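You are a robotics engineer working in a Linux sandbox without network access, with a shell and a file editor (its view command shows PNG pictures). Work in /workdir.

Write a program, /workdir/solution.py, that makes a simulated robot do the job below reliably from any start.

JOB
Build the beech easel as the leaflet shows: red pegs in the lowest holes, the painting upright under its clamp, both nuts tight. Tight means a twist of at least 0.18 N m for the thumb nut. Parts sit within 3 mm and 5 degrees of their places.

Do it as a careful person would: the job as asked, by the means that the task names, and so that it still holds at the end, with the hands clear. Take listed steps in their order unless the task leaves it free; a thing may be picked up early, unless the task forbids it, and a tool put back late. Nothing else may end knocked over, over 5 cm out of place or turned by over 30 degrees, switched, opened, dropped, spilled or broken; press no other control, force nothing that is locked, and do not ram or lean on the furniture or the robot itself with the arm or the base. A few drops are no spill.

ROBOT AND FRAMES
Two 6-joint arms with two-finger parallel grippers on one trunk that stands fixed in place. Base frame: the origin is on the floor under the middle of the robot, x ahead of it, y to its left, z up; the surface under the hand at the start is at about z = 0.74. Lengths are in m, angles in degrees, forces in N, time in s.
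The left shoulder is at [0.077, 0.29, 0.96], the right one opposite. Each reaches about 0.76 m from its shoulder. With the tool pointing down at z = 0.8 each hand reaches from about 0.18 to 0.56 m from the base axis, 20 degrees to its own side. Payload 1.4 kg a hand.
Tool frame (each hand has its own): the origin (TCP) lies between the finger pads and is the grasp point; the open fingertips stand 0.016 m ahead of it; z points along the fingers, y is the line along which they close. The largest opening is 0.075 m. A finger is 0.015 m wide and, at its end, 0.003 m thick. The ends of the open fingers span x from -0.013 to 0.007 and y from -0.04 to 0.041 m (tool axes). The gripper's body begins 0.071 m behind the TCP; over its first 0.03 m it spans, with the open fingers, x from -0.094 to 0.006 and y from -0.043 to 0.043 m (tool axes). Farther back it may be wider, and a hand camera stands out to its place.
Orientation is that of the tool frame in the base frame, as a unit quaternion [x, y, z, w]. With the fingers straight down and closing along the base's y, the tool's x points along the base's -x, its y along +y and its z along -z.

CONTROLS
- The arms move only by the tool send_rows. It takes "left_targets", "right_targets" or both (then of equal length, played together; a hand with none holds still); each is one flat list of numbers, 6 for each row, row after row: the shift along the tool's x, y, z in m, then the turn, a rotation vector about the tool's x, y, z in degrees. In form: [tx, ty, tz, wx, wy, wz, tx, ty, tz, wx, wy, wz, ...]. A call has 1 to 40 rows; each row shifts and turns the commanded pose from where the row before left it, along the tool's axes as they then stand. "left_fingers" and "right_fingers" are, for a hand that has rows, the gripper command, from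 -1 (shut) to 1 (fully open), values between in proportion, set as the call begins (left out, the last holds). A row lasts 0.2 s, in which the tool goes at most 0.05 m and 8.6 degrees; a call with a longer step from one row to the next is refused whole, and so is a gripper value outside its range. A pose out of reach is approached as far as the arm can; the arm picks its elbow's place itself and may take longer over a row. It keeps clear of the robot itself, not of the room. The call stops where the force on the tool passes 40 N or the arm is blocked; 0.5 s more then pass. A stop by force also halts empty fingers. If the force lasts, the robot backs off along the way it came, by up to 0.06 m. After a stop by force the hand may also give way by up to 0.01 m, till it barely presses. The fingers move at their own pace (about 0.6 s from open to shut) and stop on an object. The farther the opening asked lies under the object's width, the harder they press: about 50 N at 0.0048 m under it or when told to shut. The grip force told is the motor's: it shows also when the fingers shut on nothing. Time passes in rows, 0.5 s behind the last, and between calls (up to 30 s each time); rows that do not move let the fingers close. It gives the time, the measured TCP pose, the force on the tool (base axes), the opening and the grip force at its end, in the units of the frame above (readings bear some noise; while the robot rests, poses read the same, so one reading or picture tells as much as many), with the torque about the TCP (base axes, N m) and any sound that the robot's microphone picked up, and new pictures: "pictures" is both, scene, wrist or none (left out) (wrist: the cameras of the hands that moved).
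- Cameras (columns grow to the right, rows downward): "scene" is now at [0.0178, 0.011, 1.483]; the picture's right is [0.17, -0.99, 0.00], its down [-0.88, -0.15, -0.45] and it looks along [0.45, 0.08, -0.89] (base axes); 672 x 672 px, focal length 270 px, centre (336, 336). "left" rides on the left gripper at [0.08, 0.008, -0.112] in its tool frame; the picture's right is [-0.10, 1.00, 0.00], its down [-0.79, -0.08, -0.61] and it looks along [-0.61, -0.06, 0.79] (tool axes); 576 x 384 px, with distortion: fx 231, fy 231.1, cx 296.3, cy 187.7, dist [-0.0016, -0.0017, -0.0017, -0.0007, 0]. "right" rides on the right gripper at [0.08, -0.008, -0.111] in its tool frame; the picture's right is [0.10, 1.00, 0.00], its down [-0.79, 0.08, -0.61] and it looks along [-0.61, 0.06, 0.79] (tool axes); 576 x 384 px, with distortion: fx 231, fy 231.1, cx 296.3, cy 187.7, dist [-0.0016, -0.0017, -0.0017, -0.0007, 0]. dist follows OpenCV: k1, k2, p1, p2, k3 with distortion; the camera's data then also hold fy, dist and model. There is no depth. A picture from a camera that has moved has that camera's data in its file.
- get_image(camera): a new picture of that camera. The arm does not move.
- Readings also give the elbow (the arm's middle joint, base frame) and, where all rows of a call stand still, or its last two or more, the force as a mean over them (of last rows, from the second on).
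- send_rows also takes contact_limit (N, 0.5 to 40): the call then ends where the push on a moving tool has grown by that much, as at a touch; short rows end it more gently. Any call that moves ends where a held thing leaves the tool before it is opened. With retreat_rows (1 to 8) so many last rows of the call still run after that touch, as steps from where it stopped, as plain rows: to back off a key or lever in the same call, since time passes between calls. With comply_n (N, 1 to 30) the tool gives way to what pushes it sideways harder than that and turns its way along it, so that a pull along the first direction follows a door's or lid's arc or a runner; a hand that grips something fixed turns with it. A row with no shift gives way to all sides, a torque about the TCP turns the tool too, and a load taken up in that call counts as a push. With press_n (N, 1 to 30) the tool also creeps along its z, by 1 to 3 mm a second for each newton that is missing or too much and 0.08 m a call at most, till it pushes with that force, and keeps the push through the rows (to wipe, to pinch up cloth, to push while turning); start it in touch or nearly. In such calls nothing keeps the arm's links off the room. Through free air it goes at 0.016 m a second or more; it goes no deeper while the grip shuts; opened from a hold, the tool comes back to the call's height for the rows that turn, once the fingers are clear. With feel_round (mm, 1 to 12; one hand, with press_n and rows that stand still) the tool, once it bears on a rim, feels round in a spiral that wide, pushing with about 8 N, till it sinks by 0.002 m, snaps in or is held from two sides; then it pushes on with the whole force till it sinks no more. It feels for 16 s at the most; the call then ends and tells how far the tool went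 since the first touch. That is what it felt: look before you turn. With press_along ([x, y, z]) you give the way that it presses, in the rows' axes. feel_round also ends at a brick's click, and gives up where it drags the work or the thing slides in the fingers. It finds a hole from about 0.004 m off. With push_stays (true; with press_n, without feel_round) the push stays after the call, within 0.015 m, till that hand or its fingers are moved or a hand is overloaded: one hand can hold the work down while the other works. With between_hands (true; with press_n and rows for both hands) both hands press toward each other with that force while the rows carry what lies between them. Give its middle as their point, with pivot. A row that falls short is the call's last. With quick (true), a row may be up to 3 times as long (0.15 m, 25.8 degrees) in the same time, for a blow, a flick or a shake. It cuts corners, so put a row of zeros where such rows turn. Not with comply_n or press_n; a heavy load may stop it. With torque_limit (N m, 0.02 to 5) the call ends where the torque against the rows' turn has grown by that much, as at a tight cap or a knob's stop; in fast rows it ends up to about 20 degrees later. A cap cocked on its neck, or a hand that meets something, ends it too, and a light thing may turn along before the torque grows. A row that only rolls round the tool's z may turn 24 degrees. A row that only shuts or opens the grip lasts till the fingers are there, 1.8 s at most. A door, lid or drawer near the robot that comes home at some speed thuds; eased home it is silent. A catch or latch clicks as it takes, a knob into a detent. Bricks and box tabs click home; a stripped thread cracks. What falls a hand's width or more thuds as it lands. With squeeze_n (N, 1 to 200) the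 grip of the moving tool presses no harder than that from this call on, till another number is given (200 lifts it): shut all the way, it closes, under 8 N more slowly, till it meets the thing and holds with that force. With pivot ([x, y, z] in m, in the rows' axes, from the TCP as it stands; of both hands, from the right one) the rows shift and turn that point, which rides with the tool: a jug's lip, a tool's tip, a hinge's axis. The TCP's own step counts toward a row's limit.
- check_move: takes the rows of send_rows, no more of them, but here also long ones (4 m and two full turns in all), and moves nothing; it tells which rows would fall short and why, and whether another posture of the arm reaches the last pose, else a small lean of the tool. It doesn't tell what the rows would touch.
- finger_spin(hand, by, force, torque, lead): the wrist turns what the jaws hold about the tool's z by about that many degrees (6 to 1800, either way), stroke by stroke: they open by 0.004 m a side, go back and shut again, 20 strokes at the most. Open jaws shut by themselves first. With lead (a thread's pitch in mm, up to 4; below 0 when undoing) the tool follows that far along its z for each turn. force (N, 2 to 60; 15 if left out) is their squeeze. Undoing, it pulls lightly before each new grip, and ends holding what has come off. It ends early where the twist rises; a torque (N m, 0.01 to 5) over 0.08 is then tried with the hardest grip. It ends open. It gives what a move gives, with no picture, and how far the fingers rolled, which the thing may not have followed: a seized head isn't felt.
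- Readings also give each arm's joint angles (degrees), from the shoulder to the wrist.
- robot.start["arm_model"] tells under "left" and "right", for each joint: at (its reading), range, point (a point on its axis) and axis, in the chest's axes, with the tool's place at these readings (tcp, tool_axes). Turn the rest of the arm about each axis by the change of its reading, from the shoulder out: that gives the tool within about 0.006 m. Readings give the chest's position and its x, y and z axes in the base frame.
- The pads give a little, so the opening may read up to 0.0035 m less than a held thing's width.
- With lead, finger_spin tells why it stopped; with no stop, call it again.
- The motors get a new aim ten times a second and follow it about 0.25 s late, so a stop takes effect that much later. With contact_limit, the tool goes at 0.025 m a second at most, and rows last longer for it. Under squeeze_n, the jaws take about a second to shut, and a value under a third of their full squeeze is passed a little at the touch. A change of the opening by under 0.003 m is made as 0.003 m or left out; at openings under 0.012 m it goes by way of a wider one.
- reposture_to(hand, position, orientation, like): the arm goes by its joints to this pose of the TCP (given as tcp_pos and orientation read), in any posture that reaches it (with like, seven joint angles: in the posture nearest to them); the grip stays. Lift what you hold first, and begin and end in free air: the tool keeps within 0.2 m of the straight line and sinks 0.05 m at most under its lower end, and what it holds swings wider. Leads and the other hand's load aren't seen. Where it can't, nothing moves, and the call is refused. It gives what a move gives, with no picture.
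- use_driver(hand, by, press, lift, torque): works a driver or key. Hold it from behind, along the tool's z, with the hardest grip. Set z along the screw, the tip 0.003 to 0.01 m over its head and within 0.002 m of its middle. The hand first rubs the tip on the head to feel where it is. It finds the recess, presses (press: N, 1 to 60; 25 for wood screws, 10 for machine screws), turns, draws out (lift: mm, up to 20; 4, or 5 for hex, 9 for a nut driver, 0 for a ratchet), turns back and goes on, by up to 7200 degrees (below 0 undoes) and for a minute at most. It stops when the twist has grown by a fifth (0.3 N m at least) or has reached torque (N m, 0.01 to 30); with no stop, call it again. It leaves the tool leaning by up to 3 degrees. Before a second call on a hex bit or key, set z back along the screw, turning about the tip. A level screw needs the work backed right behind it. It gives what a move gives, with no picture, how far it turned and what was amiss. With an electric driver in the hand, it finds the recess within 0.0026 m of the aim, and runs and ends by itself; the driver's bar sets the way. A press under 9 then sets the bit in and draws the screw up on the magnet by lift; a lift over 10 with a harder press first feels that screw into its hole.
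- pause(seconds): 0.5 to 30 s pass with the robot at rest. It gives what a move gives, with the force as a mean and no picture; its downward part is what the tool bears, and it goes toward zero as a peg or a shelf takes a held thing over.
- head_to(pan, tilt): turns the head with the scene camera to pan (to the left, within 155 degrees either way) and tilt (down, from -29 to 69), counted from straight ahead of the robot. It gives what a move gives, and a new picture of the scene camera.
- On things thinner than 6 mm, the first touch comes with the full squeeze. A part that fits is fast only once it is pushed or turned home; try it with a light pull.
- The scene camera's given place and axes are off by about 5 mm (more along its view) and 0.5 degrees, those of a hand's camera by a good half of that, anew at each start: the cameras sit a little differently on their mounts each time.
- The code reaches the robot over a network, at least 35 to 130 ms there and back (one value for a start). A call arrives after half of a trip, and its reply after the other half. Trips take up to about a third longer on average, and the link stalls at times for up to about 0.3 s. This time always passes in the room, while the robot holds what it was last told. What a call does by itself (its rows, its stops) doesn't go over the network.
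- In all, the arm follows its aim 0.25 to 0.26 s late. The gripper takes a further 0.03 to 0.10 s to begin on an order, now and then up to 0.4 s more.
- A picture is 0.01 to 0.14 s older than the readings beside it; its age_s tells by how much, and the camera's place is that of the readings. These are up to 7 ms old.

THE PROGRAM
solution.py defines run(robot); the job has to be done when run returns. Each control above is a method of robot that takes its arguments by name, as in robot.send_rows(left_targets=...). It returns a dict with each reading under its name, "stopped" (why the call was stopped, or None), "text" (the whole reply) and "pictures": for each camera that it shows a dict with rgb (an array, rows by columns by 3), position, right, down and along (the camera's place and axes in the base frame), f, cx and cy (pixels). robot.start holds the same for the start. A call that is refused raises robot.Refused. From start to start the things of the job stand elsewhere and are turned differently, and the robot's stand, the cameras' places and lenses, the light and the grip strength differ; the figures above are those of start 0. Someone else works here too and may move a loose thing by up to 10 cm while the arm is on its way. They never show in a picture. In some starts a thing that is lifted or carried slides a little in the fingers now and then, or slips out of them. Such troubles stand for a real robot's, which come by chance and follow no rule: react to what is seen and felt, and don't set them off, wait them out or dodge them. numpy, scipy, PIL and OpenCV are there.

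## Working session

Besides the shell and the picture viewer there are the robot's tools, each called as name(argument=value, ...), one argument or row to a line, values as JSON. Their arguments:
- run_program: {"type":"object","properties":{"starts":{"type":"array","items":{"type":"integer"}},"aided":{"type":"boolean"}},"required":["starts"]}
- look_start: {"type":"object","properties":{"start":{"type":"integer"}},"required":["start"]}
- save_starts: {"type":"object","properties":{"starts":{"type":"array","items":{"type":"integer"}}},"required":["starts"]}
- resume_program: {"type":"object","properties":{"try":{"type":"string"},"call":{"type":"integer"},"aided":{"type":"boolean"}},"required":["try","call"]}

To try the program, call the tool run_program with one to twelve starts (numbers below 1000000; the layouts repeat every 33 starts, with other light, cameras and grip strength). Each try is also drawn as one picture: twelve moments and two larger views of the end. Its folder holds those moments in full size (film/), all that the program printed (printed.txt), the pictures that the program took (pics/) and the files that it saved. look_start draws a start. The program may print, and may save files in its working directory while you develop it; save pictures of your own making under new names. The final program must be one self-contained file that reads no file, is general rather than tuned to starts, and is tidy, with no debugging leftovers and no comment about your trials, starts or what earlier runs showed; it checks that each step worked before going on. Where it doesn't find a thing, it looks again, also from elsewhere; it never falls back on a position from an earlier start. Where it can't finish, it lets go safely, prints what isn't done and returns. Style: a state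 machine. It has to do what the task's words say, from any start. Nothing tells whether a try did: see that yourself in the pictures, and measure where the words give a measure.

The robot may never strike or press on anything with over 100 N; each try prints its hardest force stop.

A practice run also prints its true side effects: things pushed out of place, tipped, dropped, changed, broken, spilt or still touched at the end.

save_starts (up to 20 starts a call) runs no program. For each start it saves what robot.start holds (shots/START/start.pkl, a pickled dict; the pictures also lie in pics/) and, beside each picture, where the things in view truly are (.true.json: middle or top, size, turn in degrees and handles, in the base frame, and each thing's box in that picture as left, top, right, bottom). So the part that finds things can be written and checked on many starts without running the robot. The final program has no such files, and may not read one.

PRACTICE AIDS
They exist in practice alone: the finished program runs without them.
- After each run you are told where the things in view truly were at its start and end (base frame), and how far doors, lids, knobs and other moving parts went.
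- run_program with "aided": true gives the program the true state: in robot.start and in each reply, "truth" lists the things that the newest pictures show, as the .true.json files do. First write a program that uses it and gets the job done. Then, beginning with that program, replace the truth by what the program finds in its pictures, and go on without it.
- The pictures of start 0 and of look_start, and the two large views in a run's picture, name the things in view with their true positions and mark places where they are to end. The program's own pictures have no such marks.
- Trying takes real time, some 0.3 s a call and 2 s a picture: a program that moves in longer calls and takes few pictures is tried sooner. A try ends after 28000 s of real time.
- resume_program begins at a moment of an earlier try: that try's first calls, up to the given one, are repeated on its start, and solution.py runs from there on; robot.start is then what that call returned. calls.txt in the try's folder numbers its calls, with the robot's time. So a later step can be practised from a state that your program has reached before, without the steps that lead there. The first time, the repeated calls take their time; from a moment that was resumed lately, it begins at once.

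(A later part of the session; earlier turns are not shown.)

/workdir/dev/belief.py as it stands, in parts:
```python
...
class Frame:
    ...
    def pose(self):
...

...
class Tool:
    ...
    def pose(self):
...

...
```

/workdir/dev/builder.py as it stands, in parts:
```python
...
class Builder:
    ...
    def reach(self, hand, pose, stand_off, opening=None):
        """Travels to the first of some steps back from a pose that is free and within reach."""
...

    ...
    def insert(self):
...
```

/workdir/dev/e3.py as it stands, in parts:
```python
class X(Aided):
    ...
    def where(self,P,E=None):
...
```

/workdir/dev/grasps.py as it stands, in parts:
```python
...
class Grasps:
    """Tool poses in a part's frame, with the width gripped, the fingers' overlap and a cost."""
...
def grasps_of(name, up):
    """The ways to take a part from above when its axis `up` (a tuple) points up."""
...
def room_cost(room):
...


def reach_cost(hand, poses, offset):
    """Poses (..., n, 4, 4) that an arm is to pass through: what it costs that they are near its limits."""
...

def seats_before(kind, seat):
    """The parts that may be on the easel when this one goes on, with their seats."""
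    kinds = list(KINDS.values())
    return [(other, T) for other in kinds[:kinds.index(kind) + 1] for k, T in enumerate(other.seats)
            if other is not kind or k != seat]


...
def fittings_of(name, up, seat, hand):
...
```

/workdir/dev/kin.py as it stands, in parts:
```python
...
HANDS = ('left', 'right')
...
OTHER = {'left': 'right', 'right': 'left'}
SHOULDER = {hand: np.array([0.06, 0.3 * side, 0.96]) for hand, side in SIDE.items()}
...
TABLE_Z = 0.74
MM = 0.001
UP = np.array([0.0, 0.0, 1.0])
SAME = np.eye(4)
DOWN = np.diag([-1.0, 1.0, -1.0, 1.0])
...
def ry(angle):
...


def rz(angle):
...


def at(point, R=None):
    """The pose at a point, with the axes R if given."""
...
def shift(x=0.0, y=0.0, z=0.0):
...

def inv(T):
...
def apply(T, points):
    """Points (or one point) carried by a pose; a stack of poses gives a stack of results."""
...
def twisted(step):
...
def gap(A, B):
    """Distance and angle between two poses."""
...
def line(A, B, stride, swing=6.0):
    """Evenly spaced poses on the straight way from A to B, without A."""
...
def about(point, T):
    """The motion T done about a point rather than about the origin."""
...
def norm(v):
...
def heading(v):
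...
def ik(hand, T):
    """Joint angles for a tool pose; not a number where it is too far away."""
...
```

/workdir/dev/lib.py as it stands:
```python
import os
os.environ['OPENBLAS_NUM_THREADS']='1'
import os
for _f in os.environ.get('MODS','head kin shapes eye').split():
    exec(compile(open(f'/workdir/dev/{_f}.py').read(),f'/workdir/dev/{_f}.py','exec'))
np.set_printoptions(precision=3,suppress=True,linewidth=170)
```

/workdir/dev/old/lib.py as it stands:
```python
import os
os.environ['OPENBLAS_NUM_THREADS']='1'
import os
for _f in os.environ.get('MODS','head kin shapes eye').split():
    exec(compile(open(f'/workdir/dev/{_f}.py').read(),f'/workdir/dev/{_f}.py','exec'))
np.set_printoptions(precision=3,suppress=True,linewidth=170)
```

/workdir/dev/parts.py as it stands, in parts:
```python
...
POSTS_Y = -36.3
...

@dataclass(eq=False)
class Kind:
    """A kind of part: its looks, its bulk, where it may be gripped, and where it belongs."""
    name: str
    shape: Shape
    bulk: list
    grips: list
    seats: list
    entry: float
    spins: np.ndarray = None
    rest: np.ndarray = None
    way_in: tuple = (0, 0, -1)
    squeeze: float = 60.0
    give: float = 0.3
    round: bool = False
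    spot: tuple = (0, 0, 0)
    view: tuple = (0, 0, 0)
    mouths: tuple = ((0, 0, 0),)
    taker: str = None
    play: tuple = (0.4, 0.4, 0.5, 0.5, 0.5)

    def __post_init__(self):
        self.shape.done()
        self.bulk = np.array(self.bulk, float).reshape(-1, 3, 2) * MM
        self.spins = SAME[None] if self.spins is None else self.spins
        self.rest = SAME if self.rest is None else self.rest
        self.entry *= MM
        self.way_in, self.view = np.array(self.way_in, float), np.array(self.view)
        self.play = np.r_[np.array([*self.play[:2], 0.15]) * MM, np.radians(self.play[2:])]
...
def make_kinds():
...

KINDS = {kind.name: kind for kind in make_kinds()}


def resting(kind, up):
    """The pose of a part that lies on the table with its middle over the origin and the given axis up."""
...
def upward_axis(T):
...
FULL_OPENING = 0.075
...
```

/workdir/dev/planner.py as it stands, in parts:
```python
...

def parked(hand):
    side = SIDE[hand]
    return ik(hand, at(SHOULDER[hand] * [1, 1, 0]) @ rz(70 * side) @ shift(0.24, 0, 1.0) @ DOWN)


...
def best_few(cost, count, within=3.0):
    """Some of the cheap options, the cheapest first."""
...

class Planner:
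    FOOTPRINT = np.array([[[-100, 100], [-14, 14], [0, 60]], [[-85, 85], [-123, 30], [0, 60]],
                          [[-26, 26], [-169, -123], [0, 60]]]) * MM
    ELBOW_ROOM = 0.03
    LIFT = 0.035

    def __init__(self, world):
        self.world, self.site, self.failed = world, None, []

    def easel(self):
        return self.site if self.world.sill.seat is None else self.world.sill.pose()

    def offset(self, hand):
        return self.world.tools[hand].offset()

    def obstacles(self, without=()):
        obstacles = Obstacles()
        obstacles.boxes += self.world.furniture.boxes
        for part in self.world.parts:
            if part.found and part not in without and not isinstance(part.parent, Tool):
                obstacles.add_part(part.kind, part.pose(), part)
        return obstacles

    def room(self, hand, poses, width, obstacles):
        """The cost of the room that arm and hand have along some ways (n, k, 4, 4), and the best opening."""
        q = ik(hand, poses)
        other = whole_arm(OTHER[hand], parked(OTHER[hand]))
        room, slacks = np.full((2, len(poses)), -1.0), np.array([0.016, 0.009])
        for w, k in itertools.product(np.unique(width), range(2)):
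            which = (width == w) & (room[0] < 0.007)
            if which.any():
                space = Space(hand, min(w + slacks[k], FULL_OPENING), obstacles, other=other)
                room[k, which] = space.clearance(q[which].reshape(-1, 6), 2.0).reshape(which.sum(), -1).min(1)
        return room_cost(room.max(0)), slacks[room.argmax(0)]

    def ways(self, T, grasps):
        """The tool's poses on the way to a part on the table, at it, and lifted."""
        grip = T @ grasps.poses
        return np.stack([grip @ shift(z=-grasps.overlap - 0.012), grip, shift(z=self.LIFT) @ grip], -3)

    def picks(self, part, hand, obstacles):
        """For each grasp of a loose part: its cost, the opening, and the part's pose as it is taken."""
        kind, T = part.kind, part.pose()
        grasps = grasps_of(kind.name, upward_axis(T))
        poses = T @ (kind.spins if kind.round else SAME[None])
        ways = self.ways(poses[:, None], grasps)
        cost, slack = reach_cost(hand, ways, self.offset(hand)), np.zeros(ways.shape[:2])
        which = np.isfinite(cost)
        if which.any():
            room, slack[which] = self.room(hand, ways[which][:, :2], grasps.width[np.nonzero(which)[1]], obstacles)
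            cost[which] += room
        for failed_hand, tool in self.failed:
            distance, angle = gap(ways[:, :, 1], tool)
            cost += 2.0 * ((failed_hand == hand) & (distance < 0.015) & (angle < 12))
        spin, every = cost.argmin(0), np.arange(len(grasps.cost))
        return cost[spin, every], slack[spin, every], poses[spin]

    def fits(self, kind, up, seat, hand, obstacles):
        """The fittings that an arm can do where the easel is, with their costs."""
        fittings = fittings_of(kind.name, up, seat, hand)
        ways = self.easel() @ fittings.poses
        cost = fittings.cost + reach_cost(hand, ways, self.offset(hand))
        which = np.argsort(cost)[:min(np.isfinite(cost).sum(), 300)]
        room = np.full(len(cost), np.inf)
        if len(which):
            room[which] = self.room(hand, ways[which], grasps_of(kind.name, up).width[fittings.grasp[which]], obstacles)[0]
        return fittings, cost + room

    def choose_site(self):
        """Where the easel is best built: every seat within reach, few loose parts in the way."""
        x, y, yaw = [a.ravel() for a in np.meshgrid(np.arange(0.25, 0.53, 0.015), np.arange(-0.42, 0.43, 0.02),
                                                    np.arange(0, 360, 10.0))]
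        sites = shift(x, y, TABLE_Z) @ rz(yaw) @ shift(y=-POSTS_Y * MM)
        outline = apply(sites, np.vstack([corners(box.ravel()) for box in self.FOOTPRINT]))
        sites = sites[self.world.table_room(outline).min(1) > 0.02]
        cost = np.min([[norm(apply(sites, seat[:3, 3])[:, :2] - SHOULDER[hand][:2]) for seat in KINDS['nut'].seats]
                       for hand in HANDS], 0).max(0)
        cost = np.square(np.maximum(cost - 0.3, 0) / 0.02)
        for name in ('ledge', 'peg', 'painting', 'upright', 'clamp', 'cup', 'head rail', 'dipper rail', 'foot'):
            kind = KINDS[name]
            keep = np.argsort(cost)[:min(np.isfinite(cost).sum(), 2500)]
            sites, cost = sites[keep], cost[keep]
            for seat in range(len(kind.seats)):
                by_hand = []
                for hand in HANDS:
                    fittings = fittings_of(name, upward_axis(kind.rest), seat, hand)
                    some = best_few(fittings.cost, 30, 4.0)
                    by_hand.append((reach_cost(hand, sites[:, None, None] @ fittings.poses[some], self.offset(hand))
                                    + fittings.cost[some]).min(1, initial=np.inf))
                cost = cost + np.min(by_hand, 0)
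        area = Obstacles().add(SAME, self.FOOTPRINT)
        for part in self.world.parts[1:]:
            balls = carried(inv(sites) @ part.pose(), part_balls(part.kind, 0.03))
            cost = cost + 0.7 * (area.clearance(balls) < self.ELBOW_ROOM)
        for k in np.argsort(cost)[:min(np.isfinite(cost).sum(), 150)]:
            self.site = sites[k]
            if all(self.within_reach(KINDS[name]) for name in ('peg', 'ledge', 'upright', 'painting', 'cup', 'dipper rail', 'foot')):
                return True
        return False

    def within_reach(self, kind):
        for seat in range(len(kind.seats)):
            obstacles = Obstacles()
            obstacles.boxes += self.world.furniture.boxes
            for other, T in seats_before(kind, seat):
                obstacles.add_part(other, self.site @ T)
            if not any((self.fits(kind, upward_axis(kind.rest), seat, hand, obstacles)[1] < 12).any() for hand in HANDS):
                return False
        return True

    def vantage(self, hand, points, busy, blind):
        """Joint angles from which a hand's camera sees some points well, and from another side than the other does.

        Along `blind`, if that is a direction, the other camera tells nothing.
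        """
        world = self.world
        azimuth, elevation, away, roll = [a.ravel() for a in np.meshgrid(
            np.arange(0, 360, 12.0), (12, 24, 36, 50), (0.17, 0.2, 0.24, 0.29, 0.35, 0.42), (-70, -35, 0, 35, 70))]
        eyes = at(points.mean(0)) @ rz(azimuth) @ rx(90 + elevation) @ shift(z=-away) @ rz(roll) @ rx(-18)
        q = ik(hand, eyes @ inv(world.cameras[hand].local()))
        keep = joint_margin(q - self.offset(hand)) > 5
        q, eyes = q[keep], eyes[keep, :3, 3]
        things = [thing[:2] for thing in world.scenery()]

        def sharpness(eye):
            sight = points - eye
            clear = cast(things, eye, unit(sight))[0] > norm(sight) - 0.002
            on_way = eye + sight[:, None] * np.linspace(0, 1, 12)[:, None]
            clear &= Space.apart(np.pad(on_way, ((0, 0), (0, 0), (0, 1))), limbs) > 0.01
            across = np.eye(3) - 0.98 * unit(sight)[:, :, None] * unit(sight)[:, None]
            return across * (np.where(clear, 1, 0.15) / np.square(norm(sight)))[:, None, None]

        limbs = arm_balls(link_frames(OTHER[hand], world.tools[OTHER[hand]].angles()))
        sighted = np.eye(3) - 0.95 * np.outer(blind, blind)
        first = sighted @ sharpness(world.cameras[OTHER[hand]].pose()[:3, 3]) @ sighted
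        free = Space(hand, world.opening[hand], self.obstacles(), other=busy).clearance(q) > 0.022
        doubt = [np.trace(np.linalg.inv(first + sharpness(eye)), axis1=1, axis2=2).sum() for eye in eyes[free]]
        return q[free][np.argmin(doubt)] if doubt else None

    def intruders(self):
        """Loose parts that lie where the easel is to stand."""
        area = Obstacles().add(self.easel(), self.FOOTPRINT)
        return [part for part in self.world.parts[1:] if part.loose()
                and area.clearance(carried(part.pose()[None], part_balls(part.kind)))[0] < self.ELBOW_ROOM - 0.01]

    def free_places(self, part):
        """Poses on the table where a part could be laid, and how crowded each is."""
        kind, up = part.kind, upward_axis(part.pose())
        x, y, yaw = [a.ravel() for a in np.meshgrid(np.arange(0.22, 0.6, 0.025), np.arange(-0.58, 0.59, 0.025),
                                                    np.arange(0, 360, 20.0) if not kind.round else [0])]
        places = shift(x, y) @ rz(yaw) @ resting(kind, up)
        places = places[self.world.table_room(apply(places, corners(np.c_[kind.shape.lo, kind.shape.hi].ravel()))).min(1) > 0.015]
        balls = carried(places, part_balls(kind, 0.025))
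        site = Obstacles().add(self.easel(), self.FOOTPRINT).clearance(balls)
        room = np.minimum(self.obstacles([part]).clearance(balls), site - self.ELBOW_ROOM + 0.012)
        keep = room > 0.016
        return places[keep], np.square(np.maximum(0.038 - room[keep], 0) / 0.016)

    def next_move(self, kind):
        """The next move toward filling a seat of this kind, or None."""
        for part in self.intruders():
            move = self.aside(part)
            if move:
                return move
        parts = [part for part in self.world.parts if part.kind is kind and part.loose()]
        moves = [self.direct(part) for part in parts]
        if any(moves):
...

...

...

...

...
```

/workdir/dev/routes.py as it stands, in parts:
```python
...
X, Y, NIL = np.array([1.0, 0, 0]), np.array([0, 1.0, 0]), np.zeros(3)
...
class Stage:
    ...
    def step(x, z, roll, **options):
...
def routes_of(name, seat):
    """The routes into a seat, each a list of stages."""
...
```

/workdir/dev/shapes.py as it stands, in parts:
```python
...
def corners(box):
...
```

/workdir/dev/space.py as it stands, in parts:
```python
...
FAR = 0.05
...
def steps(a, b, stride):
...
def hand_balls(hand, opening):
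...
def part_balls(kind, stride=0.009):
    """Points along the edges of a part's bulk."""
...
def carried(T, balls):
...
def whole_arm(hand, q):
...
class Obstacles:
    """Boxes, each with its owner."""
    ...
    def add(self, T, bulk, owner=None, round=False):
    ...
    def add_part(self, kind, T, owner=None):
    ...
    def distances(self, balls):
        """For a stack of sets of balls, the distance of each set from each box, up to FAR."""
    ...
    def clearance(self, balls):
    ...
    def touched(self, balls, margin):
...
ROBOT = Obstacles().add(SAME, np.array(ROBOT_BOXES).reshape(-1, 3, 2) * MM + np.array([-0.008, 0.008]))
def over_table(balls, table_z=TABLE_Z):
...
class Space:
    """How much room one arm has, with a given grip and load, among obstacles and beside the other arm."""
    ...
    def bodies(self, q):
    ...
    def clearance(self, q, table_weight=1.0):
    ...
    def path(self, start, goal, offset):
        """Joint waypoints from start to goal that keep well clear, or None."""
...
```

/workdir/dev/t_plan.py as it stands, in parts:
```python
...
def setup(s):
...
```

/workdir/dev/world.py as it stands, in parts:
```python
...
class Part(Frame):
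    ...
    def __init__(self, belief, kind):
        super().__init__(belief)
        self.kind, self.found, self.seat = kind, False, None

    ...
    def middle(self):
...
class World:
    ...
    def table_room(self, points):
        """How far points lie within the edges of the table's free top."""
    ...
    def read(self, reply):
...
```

```bash
cd /workdir; grep -l "left the tool" runs/*/printed.txt; grep -h -B3 "left the tool" runs/*/printed.txt | cut -c1-220 | head -40; cat > /tmp/t.py <<'E'
import sys; sys.path.insert(0,'/workdir/dev')
from t_plan import *
w=setup(1); P=Planner(w)
p=[p for p in w.parts if p.kind.name=='peg' and p.middle()[0]<0.22][0]
G=grasps_of('peg',(0.,0.,1.)); W=P.ways(p.pose(),G); c=reach_cost('left',W,0); k=np.isfinite(c)
print(k.sum(),len(k))
sp=Space('left',0.032,P.obstacles()); H,A=sp.bodies(ik('left',W[k,1])); d=sp.obstacles.distances(H); print([(getattr(getattr(sp.obstacles.boxes[i][-1],'kind',None),'name','furn'),round(v*1000,1)) for i,v in zip(d.argmin(1),d.min(1))])
print(ROBOT.clearance(H),ROBOT.clearance(A),over_table(H),sp.clearance(ik('left',W[k,1]),2))
E
python3 /tmp/t.py
```

```text
runs/013_start0/printed.txt
runs/016_start0/printed.txt
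runs/017_start0/printed.txt
runs/027_start0/printed.txt
runs/028_start0/printed.txt
runs/038_start3/printed.txt
  look#17 peg:0.79 peg[-0.7 -0.4 -0. ]
  look#18 peg:0.78 peg[-0.8 -0.5 -0. ]
#18 66s take peg right seat None
  #20 stopped in row 2 (right hand): the held thing left the tool; the commanded pose is now the measured one
--
           ~~~~~~~~~^^^^^^^^^^^^^^^^^^^^^^^^^^^^^^^^^^^^^^^^^^^^^^^^
  File "solution.py", line 1451, in send
    raise Trouble(f'the {hand} arm stopped: {reply["stopped"] or "out of reach"}')
<run_path>.Trouble: the right arm stopped: stopped in row 2 (right hand): the held thing left the tool; the commanded pose is now the measured one
--
  look#45 head:0.96 head[ 3.3  0.3 -0.1]
#45 136s take head rail left seat None
  settle 1.6 1.4 1.1 [-1.   0.2  0.5 -0.1 -0.1  0.1]
  #50 stopped in row 5 (left hand): the held thing left the tool; the commanded pose is now the measured one
--
    reply = self.send(hand, aims + [aims[-1]] * rest + [place + self.SAG] * (rest > 0), **options)
  File "solution.py", line 1460, in send
    raise Trouble(f'the {hand} arm stopped: {reply["stopped"] or "out of reach"}')
<run_path>.Trouble: the left arm stopped: stopped in row 5 (left hand): the held thing left the tool; the commanded pose is now the measured one
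--
  look#45 head:0.96 head[ 3.3  0.3 -0.1]
#45 137s take head rail left seat None
  settle 0.9 [-0.1 -0.3  0.8  0.1 -0.1 -0.1]
  #48 stopped in row 5 (left hand): the held thing left the tool; the commanded pose is now the measured one
Trouble: the left arm stopped: stopped in row 5 (left hand): the held thing left the tool; the commanded pose is now the measured one.
--
  settle 1.9 0.8 [-0.   0.2  0.5  0.1  0.6 -0. ]
  look#270 upri:0.95 sill[5.4 0.6 0.1] upri[ 8.3 -0.6  1.1]
#270 707s offer upright left seat 0
  #271 stopped in row 7 (left hand): the held thing left the tool; the commanded pose is now the measured one
Trouble: the left arm stopped: stopped in row 7 (left hand): the held thing left the tool; the commanded pose is now the measured one.
--
  settle 2.9 1.0 [-0.1  0.5  0.4  0.1  0.8  0.1]
  look#270 upri:0.96 sill[5.4 0.6 0.1] upri[ 8.6 -0.3  0.9]
#270 708s offer upright left seat 0
  #271 stopped in row 11 (left hand): the held thing left the tool; the commanded pose is now the measured one
Trouble: the left arm stopped: stopped in row 11 (left hand): the held thing left the tool; the commanded pose is now the measured one.
--
  look#263 upri:0.80 err [2.9 3.5 0.1] sill [ 8.  6. -0.]
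#263 698s take upright right seat 1
52 72
[('peg', np.float64(8.0)), ('peg', np.float64(8.0)), ('peg', np.float64(8.0)), ('peg', np.float64(8.0)), ('peg', np.float64(8.0)), ('peg', np.float64(8.0)), ('peg', np.float64(8.0)), ('peg', np.float64(8.0)), ('peg', np.float64(8.0)), ('peg', np.float64(8.0)), ('peg', np.float64(8.0)), ('peg', np.float64(8.0)), ('peg', np.float64(8.0)), ('peg', np.float64(8.0)), ('peg', np.float64(8.0)), ('peg', np.float64(8.0)), ('peg', np.float64(8.0)), ('peg', np.float64(8.0)), ('peg', np.float64(8.0)), ('peg', np.float64(8.0)), ('peg', np.float64(8.0)), ('peg', np.float64(8.0)), ('peg', np.float64(8.0)), ('upright', np.float64(4.5)), ('upright', np.float64(-2.9)), ('upright', np.float64(-7.3)), ('peg', np.float64(8.0)), ('peg', np.float64(8.0)), ('peg', np.float64(8.0)), ('peg', np.float64(8.0)), ('peg', np.float64(8.0)), ('peg', np.float64(8.0)), ('peg', np.float64(8.0)), ('peg', np.float64(8.0)), ('peg', np.float64(8.0)), ('peg', np.float64(8.0)), ('peg', np.float64(8.0)), ('peg', np.float64(8.0)), ('peg', np.float64(8.0)), ('peg', np.float64(8.0)), ('peg', np.float64(8.0)), ('peg', np.float64(8.0)), ('peg', np.float64(8.0)), ('peg', np.float64(8.0)), ('peg', np.float64(8.0)), ('peg', np.float64(8.0)), ('peg', np.float64(8.0)), ('peg', np.float64(8.0)), ('peg', np.float64(8.0)), ('upright', np.float64(6.1)), ('upright', np.float64(-2.9)), ('upright', np.float64(-7.6))]
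[-0.061 -0.056 -0.064 -0.066 -0.071 -0.073 -0.068 -0.073 -0.061 -0.055 -0.05  -0.05  -0.05  -0.051 -0.05  -0.061 -0.056 -0.047 -0.04  -0.032 -0.026 -0.021 -0.017 -0.014
 -0.004  0.008 -0.061 -0.058 -0.067 -0.066 -0.071 -0.073 -0.068 -0.073 -0.061 -0.055 -0.05  -0.05  -0.05  -0.051 -0.05  -0.061 -0.056 -0.047 -0.04  -0.032 -0.026 -0.021
 -0.017 -0.014 -0.006  0.005] [-0.002 -0.015 -0.022 -0.029 -0.039 -0.051 -0.065 -0.081 -0.045 -0.029 -0.017 -0.008  0.004  0.017  0.031  0.045  0.05   0.05   0.05   0.05   0.05   0.05   0.05   0.05
  0.05   0.05  -0.004 -0.016 -0.022 -0.03  -0.039 -0.052 -0.066 -0.082 -0.046 -0.031 -0.018 -0.009  0.002  0.015  0.029  0.042  0.05   0.05   0.05   0.05   0.05   0.05
  0.05   0.05   0.05   0.05 ] [0.003 0.003 0.003 0.003 0.003 0.003 0.003 0.004 0.002 0.002 0.002 0.002 0.002 0.003 0.003 0.003 0.003 0.003 0.003 0.003 0.003 0.003 0.003 0.003 0.004 0.004 0.003 0.003
 0.003 0.003 0.003 0.003 0.003 0.004 0.002 0.002 0.002 0.002 0.002 0.003 0.003 0.003 0.003 0.003 0.003 0.003 0.003 0.003 0.003 0.003 0.003 0.004] [-0.061 -0.056 -0.064 -0.066 -0.071 -0.073 -0.068 -0.081 -0.061 -0.055 -0.05  -0.05  -0.05  -0.051 -0.05  -0.061 -0.056 -0.047 -0.04  -0.032 -0.026 -0.021 -0.017 -0.014
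 -0.004 -0.007 -0.061 -0.058 -0.067 -0.066 -0.071 -0.073 -0.068 -0.082 -0.061 -0.055 -0.05  -0.05  -0.05  -0.051 -0.05  -0.061 -0.056 -0.047 -0.04  -0.032 -0.026 -0.021
 -0.017 -0.014 -0.006 -0.008]
```

```bash
cd /workdir/dev; cp -r /workdir/dev /workdir/dev_bak_039; python3 - <<'E'
import re
s=open('planner.py').read()
head=s[:s.index('@dataclass\nclass Move')]
mid=s[s.index('def parked(hand)'):s.index('class Planner')]
vant=s[s.index('    def vantage('):s.index('    def intruders(')]
move='''@dataclass
class Move:
    """One part taken by one hand and put in a seat (target in the easel's frame) or on the table.

    The closing fingers turn the part by `swing`. A part that is out of reach is raked nearer instead.
    """
    cost: float
    part: Part
    hand: str
    grasp: Grasps
    slack: tuple
    swing: np.ndarray
    target: np.ndarray
    seat: int = None
    raked: bool = False
    origin: np.ndarray = None
    watched: bool = False
    misses: int = 0
    turned: float = 0.0
    loaded: int = 0
    tried: list = field(default_factory=list)


def cheapest(moves):
    return min(filter(None, moves), key=lambda move: move.cost, default=None)


'''
P='''class Planner:
    FOOTPRINT = np.array([[[-100, 100], [-14, 14], [0, 60]], [[-85, 85], [-123, 30], [0, 60]],
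                          [[-26, 26], [-169, -123], [0, 60]]]) * MM
    SLACKS = np.array([0.028, 0.016, 0.009])
    ELBOW_ROOM = 0.03
    LIFT = 0.035
    DETOUR, DEAD_END = 1.5, 30.0

    def __init__(self, world):
        self.world, self.site, self.failed = world, None, []

    def easel(self):
        return self.site if self.world.sill.seat is None else self.world.sill.pose()

    def offset(self, hand):
        return self.world.tools[hand].offset()

    def loose(self, kind=None):
        return [part for part in self.world.parts if part.loose() and kind in (None, part.kind)]

    def open_seats(self, kind):
        taken = [part.seat for part in self.world.parts if part.kind is kind]
        return [seat for seat in range(len(kind.seats)) if seat not in taken]

    def obstacles(self, without=()):
        obstacles = Obstacles()
        obstacles.boxes += self.world.furniture.boxes
        for part in self.world.parts:
            if part.found and part not in without and not isinstance(part.parent, Tool):
                obstacles.add_part(part.kind, part.pose(), part)
        return obstacles

    def obstacles_then(self, kind, without=()):
        """The obstacles as they will be when it is the turn of a kind of part."""
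        earlier = ORDER[:ORDER.index(kind)]
        obstacles = self.obstacles([part for part in self.loose() if part.kind in earlier] + list(without))
        for other in earlier:
            for seat in self.open_seats(other):
                obstacles.add_part(other, self.easel() @ other.seats[seat])
        return obstacles

    def room(self, hand, poses, width, obstacles, slacks=SLACKS):
        """The cost of the room that arm and hand have along some ways (n, k, 4, 4), and the best opening."""
        q, other = ik(hand, poses), whole_arm(OTHER[hand], parked(OTHER[hand]))
        cost = np.full((len(slacks), len(poses)), np.inf)
        for k, w in itertools.product(range(len(slacks)), np.unique(width)):
            which = (width == w) & (cost.min(0) > 0.3 * k)
            if which.any():
                space = Space(hand, min(w + slacks[k], FULL_OPENING), obstacles, other=other)
                room = space.clearance(q[which].reshape(-1, 6), 2.0).reshape(which.sum(), -1).min(1)
                cost[k, which] = room_cost(room) + 0.3 * k
        return cost.min(0), slacks[cost.argmin(0)]

    def ways(self, T, grasps):
        """The tool's poses on the way to a part on the table, at it, and lifted."""
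        grip = T @ grasps.poses
        return np.stack([grip @ shift(z=-grasps.overlap - 0.012), grip, shift(z=self.LIFT) @ grip], -3)

    def swings(self, part, grasps):
        """The turns (in its frame) that a part may make as it is gripped, with their costs: none first, then some."""
        kind, T = part.kind, part.pose()
        if kind.round:
            yield kind.spins[:, None] @ np.tile(SAME, (len(grasps.cost), 1, 1)), 0.0
            return
        others, balls = self.obstacles([part]), part_balls(kind, 0.02)
        for angles in ([0], [-10, 10], [-20, 20], [-35, 35])[:4 if kind.name == 'peg' else 3]:
            poses = about((T @ grasps.poses)[:, :3, 3], rz(np.array(angles))[:, None]) @ T
            room = others.clearance(carried(poses.reshape(-1, 4, 4), balls)).reshape(poses.shape[:2]) if any(angles) else FAR
            yield inv(T) @ poses, np.where(room > 0.003, angles[-1] / 4, np.inf)

    def picks(self, part, hand, obstacles):
        """For each grasp of a loose part: its cost, the opening, and how the part swings."""
        T = part.pose()
        grasps = grasps_of(part.kind.name, upward_axis(T))
        for swings, cost in self.swings(part, grasps):
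            ways = self.ways(T @ swings, grasps)
            cost, slack = cost + reach_cost(hand, ways, self.offset(hand)), np.zeros(ways.shape[:2])
            which = np.isfinite(cost)
            if which.any():
                room, slack[which] = self.room(hand, ways[which][:, :2], grasps.width[np.nonzero(which)[1]], obstacles)
                cost[which] += room
            for failed_hand, tool in self.failed:
                distance, angle = gap(ways[:, :, 1], tool)
                cost += 2.0 * ((failed_hand == hand) & (distance < 0.015) & (angle < 12))
            if np.isfinite(cost).any():
                break
        best = cost.argmin(0), np.arange(len(grasps.cost))
        return cost[best], slack[best], swings[best]

    def fits(self, kind, up, seat, hand, obstacles, count=200):
        """The fittings that an arm can do where the easel is, with their costs."""
        fittings, easel = fittings_of(kind.name, up, seat, hand), self.easel()
        ways = easel @ fittings.poses
        tilted = [reach_cost(hand, easel @ moves @ fittings.poses[:, 2:3], self.offset(hand)) for moves in tilts_of(kind.name, seat)]
        cost = fittings.cost + np.maximum(reach_cost(hand, ways, self.offset(hand)), np.min(tilted, 0)) + span_cost(hand, ways[:, 2], kind)
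        which = np.argsort(cost)[:min(np.isfinite(cost).sum(), count)]
        room = np.full(len(cost), np.inf)
        if len(which):
            width = grasps_of(kind.name, up).width[fittings.grasp[which]]
            room[which] = self.room(hand, ways[which], width, obstacles, self.SLACKS[1:])[0]
        return fittings, cost + room

    # -------- where the easel is built

    def choose_site(self):
        """Finds where the easel is best built: every seat within easy reach, few loose parts in the way."""
        x, y, yaw = [a.ravel() for a in np.meshgrid(np.arange(0.25, 0.53, 0.015), np.arange(-0.42, 0.43, 0.02),
                                                    np.arange(0, 360, 10.0))]
        sites = shift(x, y, TABLE_Z) @ rz(yaw) @ shift(y=-POSTS_Y * MM)
        outline = apply(sites, np.vstack([corners(box.ravel()) for box in self.FOOTPRINT]))
        sites = sites[self.world.table_room(outline).min(1) > 0.02]
        cost = np.min([[span_cost(hand, sites @ seat, KINDS['nut']) for seat in KINDS['nut'].seats] for hand in HANDS], 0).sum(0)
        for count, name in zip((5000, 2500, 1500, 1000, 800, 600, 600, 600, 600), self.HARDEST_FIRST):
            kind, keep = KINDS[name], np.argsort(cost)[:min(np.isfinite(cost).sum(), count)]
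            sites, cost = sites[keep], cost[keep]
            for seat in range(len(kind.seats)):
                by_hand = []
                for hand in HANDS:
                    fittings = fittings_of(name, upward_axis(kind.rest), seat, hand)
                    some = best_few(fittings.cost, 30, 4.0)
                    ways = sites[:, None, None] @ fittings.poses[some]
                    by_hand.append((reach_cost(hand, ways, self.offset(hand)) + span_cost(hand, ways[:, :, 2], kind)
                                    + fittings.cost[some]).min(1, initial=np.inf))
                cost = cost + np.min(by_hand, 0)
        area = Obstacles().add(SAME, self.FOOTPRINT)
        crowding = sum(0.5 * (area.clearance(carried(inv(sites) @ part.pose(), part_balls(part.kind, 0.03))) < self.ELBOW_ROOM)
                       for part in self.world.parts[1:])
        rated = []
        for k in np.argsort(cost + crowding)[:min(np.isfinite(cost).sum(), 200)]:
            if all(np.dot(gap(sites[k], site), [40, 0.07]) > 0.9 for _, site in rated):
                self.site = sites[k]
                rated.append((self.site_cost() + crowding[k], self.site))
            if np.isfinite([total for total, _ in rated]).sum() > 5:
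                break
        total, site = min(rated, key=lambda rating: rating[0], default=(np.inf, None))
        self.site = site if np.isfinite(total) else None
        return self.site is not None

    HARDEST_FIRST = ('ledge', 'peg', 'painting', 'upright', 'clamp', 'cup', 'head rail', 'dipper rail', 'foot', 'nut')

    def site_cost(self):
        total = 0.0
        for kind in map(KINDS.get, self.HARDEST_FIRST):
            obstacles = self.obstacles_then(kind, self.loose())
            for seat in range(len(kind.seats)) if np.isfinite(total) else ():
                total += min(self.fits(kind, upward_axis(kind.rest), seat, hand, obstacles, 25)[1].min(initial=np.inf) for hand in HANDS)
        return total

    # -------- where the free hand looks on from

VANTAGE    # -------- the next move

    def next_move(self, kind):
        """The next move toward filling a seat of this kind, or None."""
        for part in filter(self.intrudes, self.loose()):
            move = self.aside(part) or self.unblock(part)
            if move:
                return move
        parts = self.loose(kind)
        ideal, balls = min((self.ideal(part) for part in parts), key=lambda option: option[0])
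        direct = cheapest(map(self.direct, parts))
        if direct and direct.cost < ideal + 2 * self.DETOUR:
            return direct
        move = cheapest([direct] + [self.aside(part) for part in parts])
        if not move or move.cost > ideal + 4 * self.DETOUR:
            cleared = self.clear(balls, parts)
            move = cleared or (move if move and move.cost < self.DEAD_END else cheapest(map(self.unblock, parts)) or move)
        return move

    def intrudes(self, part):
        """Whether a loose part lies where the easel is to stand, or so near that it could not be taken later."""
        balls = carried(part.pose()[None], part_balls(part.kind))
        if part is self.world.sill or not self.open_seats(KINDS['upright']):
            return False
        if Obstacles().add(self.easel(), self.FOOTPRINT).clearance(balls)[0] < self.ELBOW_ROOM - 0.01:
            return True
        if Obstacles().add(self.easel(), self.FOOTPRINT + [-0.06, 0.06]).clearance(balls)[0] >= FAR:
            return False
        now, later = self.obstacles([p for p in self.loose() if p is not part]), self.obstacles_then(part.kind, [p for p in self.loose() if p is not part])
        return (all(self.picks(part, hand, later)[0].min() > 4 for hand in HANDS)
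                and any(self.picks(part, hand, now)[0].min() < 2.5 for hand in HANDS))

    def ideal(self, part):
        """The least cost of fitting a part if no loose part were in the way, and the room that this takes."""
        kind, up, best = part.kind, upward_axis(part.pose()), (np.inf, None)
        for hand, seat in itertools.product(HANDS, self.open_seats(kind)):
            fittings, cost = self.fits(kind, up, seat, hand, self.obstacles(self.loose()), 25)
            if cost.min(initial=np.inf) < best[0]:
                best = cost.min(), self.swept(hand, self.easel() @ fittings.poses[cost.argmin()])
        return best

    @staticmethod
    def swept(hand, poses):
        return carried(poses, hand_balls(hand, 0.05)).reshape(-1, 4)

    def clear(self, balls, kept):
        """A move that takes some loose part out of the room that the hand needs."""
        blockers = [] if balls is None else self.obstacles(kept).touched(balls[None], 0.008)
        return cheapest(self.aside(part, balls) for part in blockers if part in self.loose())

    def unblock(self, part):
        """A move that makes a part easier to take: a neighbour is put aside, or it is raked nearer."""
        T, fixed = part.pose(), self.obstacles([other for other in self.loose() if other is not part])
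        grasps, moves = grasps_of(part.kind.name, upward_axis(T)), []
        for hand in HANDS:
            cost, _, swings = self.picks(part, hand, fixed)
            for k in best_few(cost + grasps.cost, 3) if not any(moves) else ():
                moves.append(self.clear(self.swept(hand, self.ways(T @ swings[k], grasps[k])), [part]))
        return cheapest(moves) or self.rake(part)

    def direct(self, part):
        """The cheapest move of a part straight into a seat, or None."""
        kind, up, moves = part.kind, upward_axis(part.pose()), []
        for hand in HANDS:
            pick, slack, swings = self.picks(part, hand, self.obstacles())
            for seat in self.open_seats(kind) if np.isfinite(pick).any() else ():
                fittings, cost = self.fits(kind, up, seat, hand, self.obstacles([part]))
                total = cost + pick[fittings.grasp]
                if np.isfinite(total).any():
                    k = total.argmin()
                    g = fittings.grasp[k]
                    moves.append(Move(total[k], part, hand, grasps_of(kind.name, up)[g], (slack[g], fittings.slack[k]), swings[g],
                                      kind.seats[seat] @ kind.spins[fittings.spin[k]], seat))
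        return cheapest(moves)

    def free_places(self, part, avoid):
        """Poses on the table where a part could be laid, and how crowded each is."""
        kind, up = part.kind, upward_axis(part.pose())
        x, y, yaw = [a.ravel() for a in np.meshgrid(np.arange(0.22, 0.6, 0.025), np.arange(-0.58, 0.59, 0.025),
                                                    np.arange(0, 360, 20.0) if not kind.round else [0])]
        places = shift(x, y) @ rz(yaw) @ resting(kind, up)
        places = places[self.world.table_room(apply(places, corners(np.c_[kind.shape.lo, kind.shape.hi].ravel()))).min(1) > 0.015]
        balls = carried(places, part_balls(kind, 0.025))
        site = Obstacles().add(self.easel(), self.FOOTPRINT).clearance(balls)
        room = np.minimum(self.obstacles([part]).clearance(balls), site - self.ELBOW_ROOM + 0.012)
        keep = room > 0.016
        if avoid is not None:
            low = avoid[avoid[:, 2] < TABLE_Z + kind.shape.hi[2] + 0.04]
            low = np.vstack([low[::len(low) // 150 + 1], avoid[:1]])
            keep[keep] = Obstacles().add_part(kind, SAME).clearance(carried(inv(places[keep]), low)) > 0.02
        return places[keep], np.square(np.maximum(0.038 - room[keep], 0) / 0.016)

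    def onward(self, part, places, obstacles):
        """For places on the table and each hand: some ways to take the part from there to a seat, costed by reach."""
        kind, up = part.kind, upward_axis(part.pose())
        grasps, options = grasps_of(kind.name, up), []
        spins = kind.spins[::3] if kind.round else SAME[None]
        for hand in HANDS:
            by_grasp = np.full(len(grasps.cost), np.inf)
            for seat in self.open_seats(kind):
                fittings, cost = self.fits(kind, up, seat, hand, obstacles, 80)
                np.minimum.at(by_grasp, fittings.grasp, cost)
            some = best_few(by_grasp, 12)
            if len(some):
                ways = self.ways((places[:, None] @ spins)[:, :, None], grasps[some]).reshape(len(places), -1, 3, 4, 4)
                cost = reach_cost(hand, ways, self.offset(hand)) + np.tile(by_grasp[some], len(spins))
                options.append((hand, ways, np.tile(grasps.width[some], len(spins)), cost))
        return options

    def aside(self, part, avoid=None):
        """A move to a free place on the table, costed together with the best move from there into a seat."""
        kind, T = part.kind, part.pose()
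        if part.moves >= 5:
            return None
        grasps, (places, crowding) = grasps_of(kind.name, upward_axis(T)), self.free_places(part, avoid)
        others, later, lay = self.obstacles([part]), self.obstacles_then(kind, [part]), []
        for hand in HANDS:
            pick, slack, swings = self.picks(part, hand, self.obstacles())
            some = best_few(pick + grasps.cost, 14)
            if len(some) and len(places):
                cost = reach_cost(hand, self.ways(places[:, None], grasps[some]), self.offset(hand)) + pick[some] + grasps.cost[some]
                lay.append((hand, grasps[some], slack[some], swings[some], 0.3 * cost))
        there = np.min([cost.min(1) for *_, cost in lay] + [np.full(len(places), np.inf)], 0)
        keep = np.nonzero(np.isfinite(there))[0]
        if not len(keep):
            return None
        places, there = places[keep], there[keep]
        toll = self.DETOUR * (1 + part.moves) + crowding[keep] + norm(places[:, :3, 3] - T[:3, 3])
        onward = self.onward(part, places, later)
        halfway = self.DEAD_END + 30 * norm(places[:, :2, 3] - [0.38, self.easel()[1, 3] / 2])
        hope = toll + there + np.min([cost.min(1) for *_, cost in onward] + [halfway], 0)
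        best = None
        for n, i in enumerate(np.argsort(hope)[:300]):
            if best and (best.cost < hope[i] + 0.5 or n > 40 and best.cost < self.DEAD_END):
                break
            then = halfway[i]
            for hand, ways, width, cost in onward:
                which = np.isfinite(cost[i])
                if which.any():
                    then = min(then, (cost[i, which] + self.room(hand, ways[i, which], width[which], later)[0]).min())
            for hand, chosen, slack, swings, cost in lay:
                which = np.nonzero(np.isfinite(cost[keep[i]]))[0]
                if len(which) and toll[i] + there[i] + then < (best.cost if best else np.inf):
                    room, release = self.room(hand, self.ways(places[i], chosen[which]), chosen.width[which], others, self.SLACKS[1:])
                    total = toll[i] + cost[keep[i], which] + room + then
                    k, g = total.argmin(), which[total.argmin()]
                    if np.isfinite(total[k]):
                        best = cheapest([best, Move(total[k], part, hand, chosen[g], (slack[g], release[k]), swings[g], places[i])])
        return best

    def rake(self, part):
        """A move that hooks the fingers behind a lying part and draws it nearer, or None."""
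        T, shape, moves = part.pose(), part.kind.shape, []
        flat = at(part.middle() * [1, 1, 0]) @ rz(heading(T[:3, int(abs(T[2, 0]) > 0.7)]))
        others, balls = self.obstacles([part]), part_balls(part.kind, 0.02)
        for hand, turn, pitch, pull in itertools.product(HANDS, (0, 90, 180, 270), (15, 30, 40, 50), (0.05, 0.1)):
            axes = flat @ rz(turn)
            far, half, top = apply(inv(axes) @ T, corners(np.c_[shape.lo, shape.hi].ravel())).max(0)
            depth = min(0.011, top - TABLE_Z - 0.005)
            tip = axes @ shift(far + 0.007 + depth * math.tan(math.radians(pitch)), 0, top - depth)
            tool, back = tip @ ry(-pitch) @ DOWN @ shift(-0.007, 0, -0.016), at(-pull * axes[:3, 0])
            ways, target = np.array([tool @ shift(z=-0.03), tool, back @ tool]), back @ T
            gain = norm(T[:2, 3] - SHOULDER[hand][:2]) - norm(target[:2, 3] - SHOULDER[hand][:2])
            cost = reach_cost(hand, ways, self.offset(hand)) + pitch / 50 - 40 * gain + 0.05 / half
            if np.isfinite(cost) and gain > 0.02 and top < TABLE_Z + 0.04 and part.moves < 5:
                width = np.array([np.clip(2 * half - 0.03, 0, 0.06)])
                cost += self.room(hand, ways[None], width, others, np.zeros(1))[0][0]
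                cost += 5 * (others.clearance(carried(line(T, target, 0.01), balls)).min() < 0.003)
                if np.isfinite(cost):
                    moves.append(Move(cost, part, hand, Grasps(inv(T) @ tool, width[0], 0.018, 0), (0, 0), SAME, target, raked=True))
        return cheapest(moves)

'''
open('planner.py','w').write(head+move+mid+P.replace('VANTAGE',vant))

s=open('parts.py').read()
s=s.replace("KINDS = {kind.name: kind for kind in make_kinds()}\n","ORDER = make_kinds()\nKINDS = {kind.name: kind for kind in ORDER}\n")
open('parts.py','w').write(s)
s=open('grasps.py').read()
s=s.replace("""    kinds = list(KINDS.values())
    return [(other, T) for other in kinds[:kinds.index(kind) + 1] for k""","""    return [(other, T) for other in ORDER[:ORDER.index(kind) + 1] for k""")
s=s.replace('''def seats_before(''','''def span_cost(hand, poses, kind):
    """The cost of fitting a part far from the shoulder, where the arm moves more coarsely."""
    return np.square(np.maximum(norm(poses[..., :2, 3] - SHOULDER[hand][:2]) - 0.3, 0) / 0.12) * (kind.entry > 0)


def seats_before(''')
open('grasps.py','w').write(s)
s=open('routes.py').read()
s+='''

def displacement(seat, corner, step):
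    """The motion, in the easel's frame, from a seat to a step of a route."""
    tilt = about(apply(seat, corner * MM), twisted(np.r_[NIL, np.radians(step.tilt)]))
    return at(np.array(step.offset) * MM) @ tilt


@functools.cache
def tilts_of(name, seat):
    """For each different route into a seat, the motions to those of its steps that differ in tilt."""
    T = KINDS[name].seats[seat]
    return [np.array(list({tuple(np.round(np.divide(step.tilt, 8))): displacement(T, stage.corner, step)
                           for stage in route[::-1] for step in stage.steps[::-1]}.values())[::-1])
            for route in routes_of(name, seat)[:1 if name == 'nut' else None]]
'''
open('routes.py','w').write(s)
s=open('world.py').read()
s=s.replace("self.kind, self.found, self.seat = kind, False, None","self.kind, self.found, self.seat, self.moves = kind, False, None, 0")
open('world.py','w').write(s)
E
(timeout 550 python3 t_plan.py 0 1 2 3 > /tmp/p1.txt 2>&1 &  timeout 550 python3 t_plan.py 19 32 17 16 > /tmp/p2.txt 2>&1; wait); cat /tmp/p1.txt /tmp/p2.txt
```

```text
0 site [ 0.41 -0.41] -50.0 7+21s 24 (clR) (cuR) siR0 foR2 (foL) foR2 diR2 (upL) upR1 (upL) upR2 (peR) peR3 (peL) peR5 leR7 (paL) paR1 clR0 (heL) heR1 nuR1 nuR2 cuR0
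1 NO SITE
2 NO SITE
3 site [0.37 0.41] 60.0 17+26s 24 (upL) (paL) siL0 foL4 (foR) foL2 (diR) diL3 upL1 upL4 (peL) peL4 (peL) peL6 (leR) leL6 paL1 (clR) clL0 heL1 nuL1 (nuR) nuL1 cuL2
19 NO SITE
32 site [0.41 0.41] 50.0 6+26s 27 (heL) (siR) siL0 (foR) foL2 (foL) foL2 diL2 upL1 (upL) upL2 (peR) peL3 (peL) peL6 leL7 (paL) paL1 (clR) clL0 heL1 (nuR) nuL1 (nuR) nuL2 (cuR) cuL0
17 NO SITE
16 site [0.39 0.39] 60.0 18+28s 25 (paL) (heL) siL1 foL2 (foR) foL2 (diR) diL2 upL2 upL1 (peL) peL5 (peL) peL5 (leR) leL6 paL1 (clR) clL0 heL0 nuL1 (nuR) nuL2 (cuR) cuL0
```

```bash
cd /workdir/dev; cat > /tmp/t.py <<'E'
import sys; sys.path.insert(0,'/workdir/dev')
from t_plan import *
w=setup(0); P=Planner(w); w.furniture=Obstacles()
names=P.HARDEST_FIRST
print('r yaw |',' '.join(n[:5].ljust(5*len(KINDS[n].seats)-1) for n in names))
for r in (0.25,0.30,0.35,0.40,0.45):
  for yaw in range(0,181,20):
    # yaw: heading of the easel's back (y) relative to the radial direction
    P.site=at(SHOULDER['right']*[1,1,0]+UP*TABLE_Z)@shift(r)@rz(yaw-90)@shift(y=-POSTS_Y*MM)
    out=[]; tot=0
    for n in names:
        k=KINDS[n]; o=P.obstacles_then(k,P.loose())
        for s in range(len(k.seats)):
            c=P.fits(k,upward_axis(k.rest),s,'right',o,25)[1].min(initial=np.inf); out.append('%4.1f'%c if np.isfinite(c) else '   -'); tot+=c
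    print('%.2f %3d'%(r,yaw),' '.join(out),' = %.0f'%tot)
E
python3 /tmp/t.py
```

```text
r yaw | ledge peg       paint uprig     clamp cup  head  dippe foot      nut      
0.25   0    -    -    -  1.0    -    -  1.2    -  1.2  1.4  1.6  1.6  0.5  0.7  = inf
0.25  20    -    -  2.4  1.0    -    -  0.4    -  0.5  2.3  1.6  1.6  0.8  0.7  = inf
0.25  40    -    -  1.9  1.0  6.6  0.9  0.1    -  0.2  2.5  1.6  1.6  0.9  0.7  = inf
0.25  60    -    -  4.5  1.0    -  1.2  0.1  0.3  0.1  2.3    -  0.2  1.2  0.8  = inf
0.25  80    -    -    -  1.0  2.1  2.1  0.1  0.3  0.1  2.3  0.0  0.0  1.2  0.9  = inf
0.25 100    -    -    -  1.0  1.7  1.9  0.1  0.3  0.1  1.8  0.0  0.0  1.2  0.9  = inf
0.25 120    -    -    -  1.0    -  1.2  0.1  0.4  0.1  1.4  0.0  0.0  1.1  0.7  = inf
0.25 140    -  2.6    -  1.0    -  0.9  0.1  0.5  0.2  1.4  0.0  0.0  0.8  0.6  = inf
0.25 160    -  1.5  2.7  1.0    -    -  0.4  0.6  0.5  1.4  0.0  0.0  0.8  0.6  = inf
0.25 180    -  1.5  1.5  1.0    -    -  1.1  0.9  1.2  1.4  0.0  0.0  0.7  0.5  = inf
0.30   0    -    -    -  1.0  4.6  4.6  1.2    -  1.3  1.4  1.6  1.6  0.6  0.9  = inf
0.30  20    -    -  4.9  1.0  4.6  1.0  0.4  1.3  0.4  1.4  1.6  1.6  0.8  1.0  = inf
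0.30  40    -    -  2.5  1.0  4.3  0.7  0.1  0.3  0.2  1.4  1.6  1.7  0.8  1.1  = inf
0.30  60    -  4.5  4.6  1.0  0.9  1.0  0.1  0.3  0.1  1.7  0.8  0.4  0.9  1.2  = inf
0.30  80    -    -  6.8  1.0  2.1  2.3  0.1  0.3  0.1  1.4  0.0  0.2  0.8  1.4  = inf
0.30 100    -    -    -  1.0  1.7  2.2  0.1  0.4  0.1  1.4  0.0  0.2  0.8  1.5  = inf
0.30 120    -  2.2    -  1.0  0.9  1.0  0.1  0.7  0.1  1.4  0.0  0.2  0.7  1.5  = inf
0.30 140  5.4  1.5    -  1.0    -  0.7  0.2  1.1  0.2  1.5  0.0  0.1  0.6  1.1  = inf
0.30 160    -  1.5    -  1.0  6.8  1.0  0.5  3.3  0.4  1.7  0.0  0.1  0.6  0.8  = inf
0.30 180    -  1.8  1.8  1.0  4.6  4.6  1.4  4.2  1.3  1.8  0.0  0.0  0.9  0.6  = inf
0.35   0    -  4.7  4.7  1.1  1.4  1.4  3.0  2.4  3.0  1.4  1.7  1.7  1.1  1.3  = inf
0.35  20    -  5.4  4.7  1.1  1.8  0.6  0.7  1.1  0.6  1.4  1.7  1.9  1.2  2.4  = inf
0.35  40  5.4  4.5  3.6  1.1  0.9  0.9  0.3  0.3  0.4  1.4  1.6  2.1  0.8  2.8  = 26
0.35  60    -  4.5  5.1  1.1  0.9  1.5  0.3  0.3  0.3  1.4  1.1  1.0  0.9  3.0  = inf
0.35  80    -  2.6  5.8  1.1  2.1  3.0  0.2  0.5  0.3  1.4  0.0  0.8  0.7    -  = inf
0.35 100    -  1.5    -  1.2  1.9  2.8  0.3  0.8  0.3  1.5  0.0  0.8  0.8    -  = inf
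0.35 120  5.4  1.5    -  1.2  0.9  1.5  0.4  1.3  0.3  1.7  0.0  0.7  0.6    -  = inf
0.35 140  5.4  1.6    -  1.3  0.9  0.9  0.4  4.0  0.4  2.0  0.0  0.5  0.8    -  = inf
0.35 160    -  1.8    -  1.3  1.8  0.6  1.0    -  0.6  2.3  0.1  0.4  0.8  1.8  = inf
0.35 180    -  3.5  3.5  1.4  1.4  1.4    -    -  3.0  2.5  0.2  0.2  1.3  1.1  = inf
0.40   0    -  4.9  4.9  1.4  1.1  1.1    -  0.3    -  1.4  2.2  2.2    -    -  = inf
0.40  20    -  4.7  5.2  1.4  1.0  1.2  1.6  0.3  1.4  1.4  2.0  2.5    -    -  = inf
0.40  40  5.5  4.7  5.5  1.5  0.5  1.5  0.9  0.4  1.0  1.4  1.8  2.8  1.7    -  = inf
0.40  60  5.4  2.6  5.8  1.5  1.0  2.3  0.7  0.5  0.8  1.4  1.4  1.9  1.6    -  = inf
0.40  80  5.5  1.6  6.2  1.6  2.2  3.4  0.8  1.0  0.8  1.6  0.2  1.7  1.2    -  = inf
0.40 100  5.4  1.6    -  1.7  2.0  3.4  0.8  1.6  0.8  1.9  0.2  1.7  1.5    -  = inf
0.40 120  5.4  1.8    -  1.8  1.0  2.3  0.9  3.5  0.8  2.3  0.2  1.5  1.0    -  = inf
0.40 140  5.6  2.0    -  1.9  0.5  1.5  1.1  7.3  1.0  2.8  0.3  1.3  2.0    -  = inf
0.40 160    -  2.6    -  2.0  1.0  1.2  2.3    -  1.4  3.3  0.5  1.0  2.1    -  = inf
0.40 180    -    -    -  2.4  1.1  1.1    -    -    -  3.6  0.7  0.7    -    -  = inf
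0.45   0    -  5.6  5.6  2.7  1.8  1.8    -  0.4    -  1.7  3.0  3.0    -    -  = inf
0.45  20    -  5.3  6.0  2.1  1.4  2.0  3.3  0.5  3.0  1.7  2.7  3.5    -    -  = inf
0.45  40  5.9  5.1  6.5  2.2  1.0  2.5  2.0  0.7  2.2  1.7  2.4  4.1    -    -  = inf
0.45  60  5.7  2.6  6.9  2.3  1.5  3.5  1.7  1.1  1.8  1.9  2.1  3.2    -    -  = inf
0.45  80  5.6  2.0  9.2  2.4  2.5  8.0  1.7  1.8  1.7  2.2  0.7  3.2  2.8    -  = inf
0.45 100  5.7  2.1    -  2.6  2.5  8.0  1.8  3.1  1.7  2.7  0.6  3.5    -    -  = inf
0.45 120  5.8  2.4    -  2.7  1.5  3.5  2.2  7.1  1.8  3.3  0.7  2.9    -    -  = inf
0.45 140  6.2  2.8    -  2.9  1.0  2.5  2.8    -  2.2  4.0  0.9  2.5    -    -  = inf
0.45 160    -  6.6    -  3.1  1.4  2.0  4.6    -  3.0  5.6  1.2  2.0    -    -  = inf
0.45 180    -    -    -    -  1.8  1.8    -    -    -    -  1.6  1.6    -    -  = inf
```

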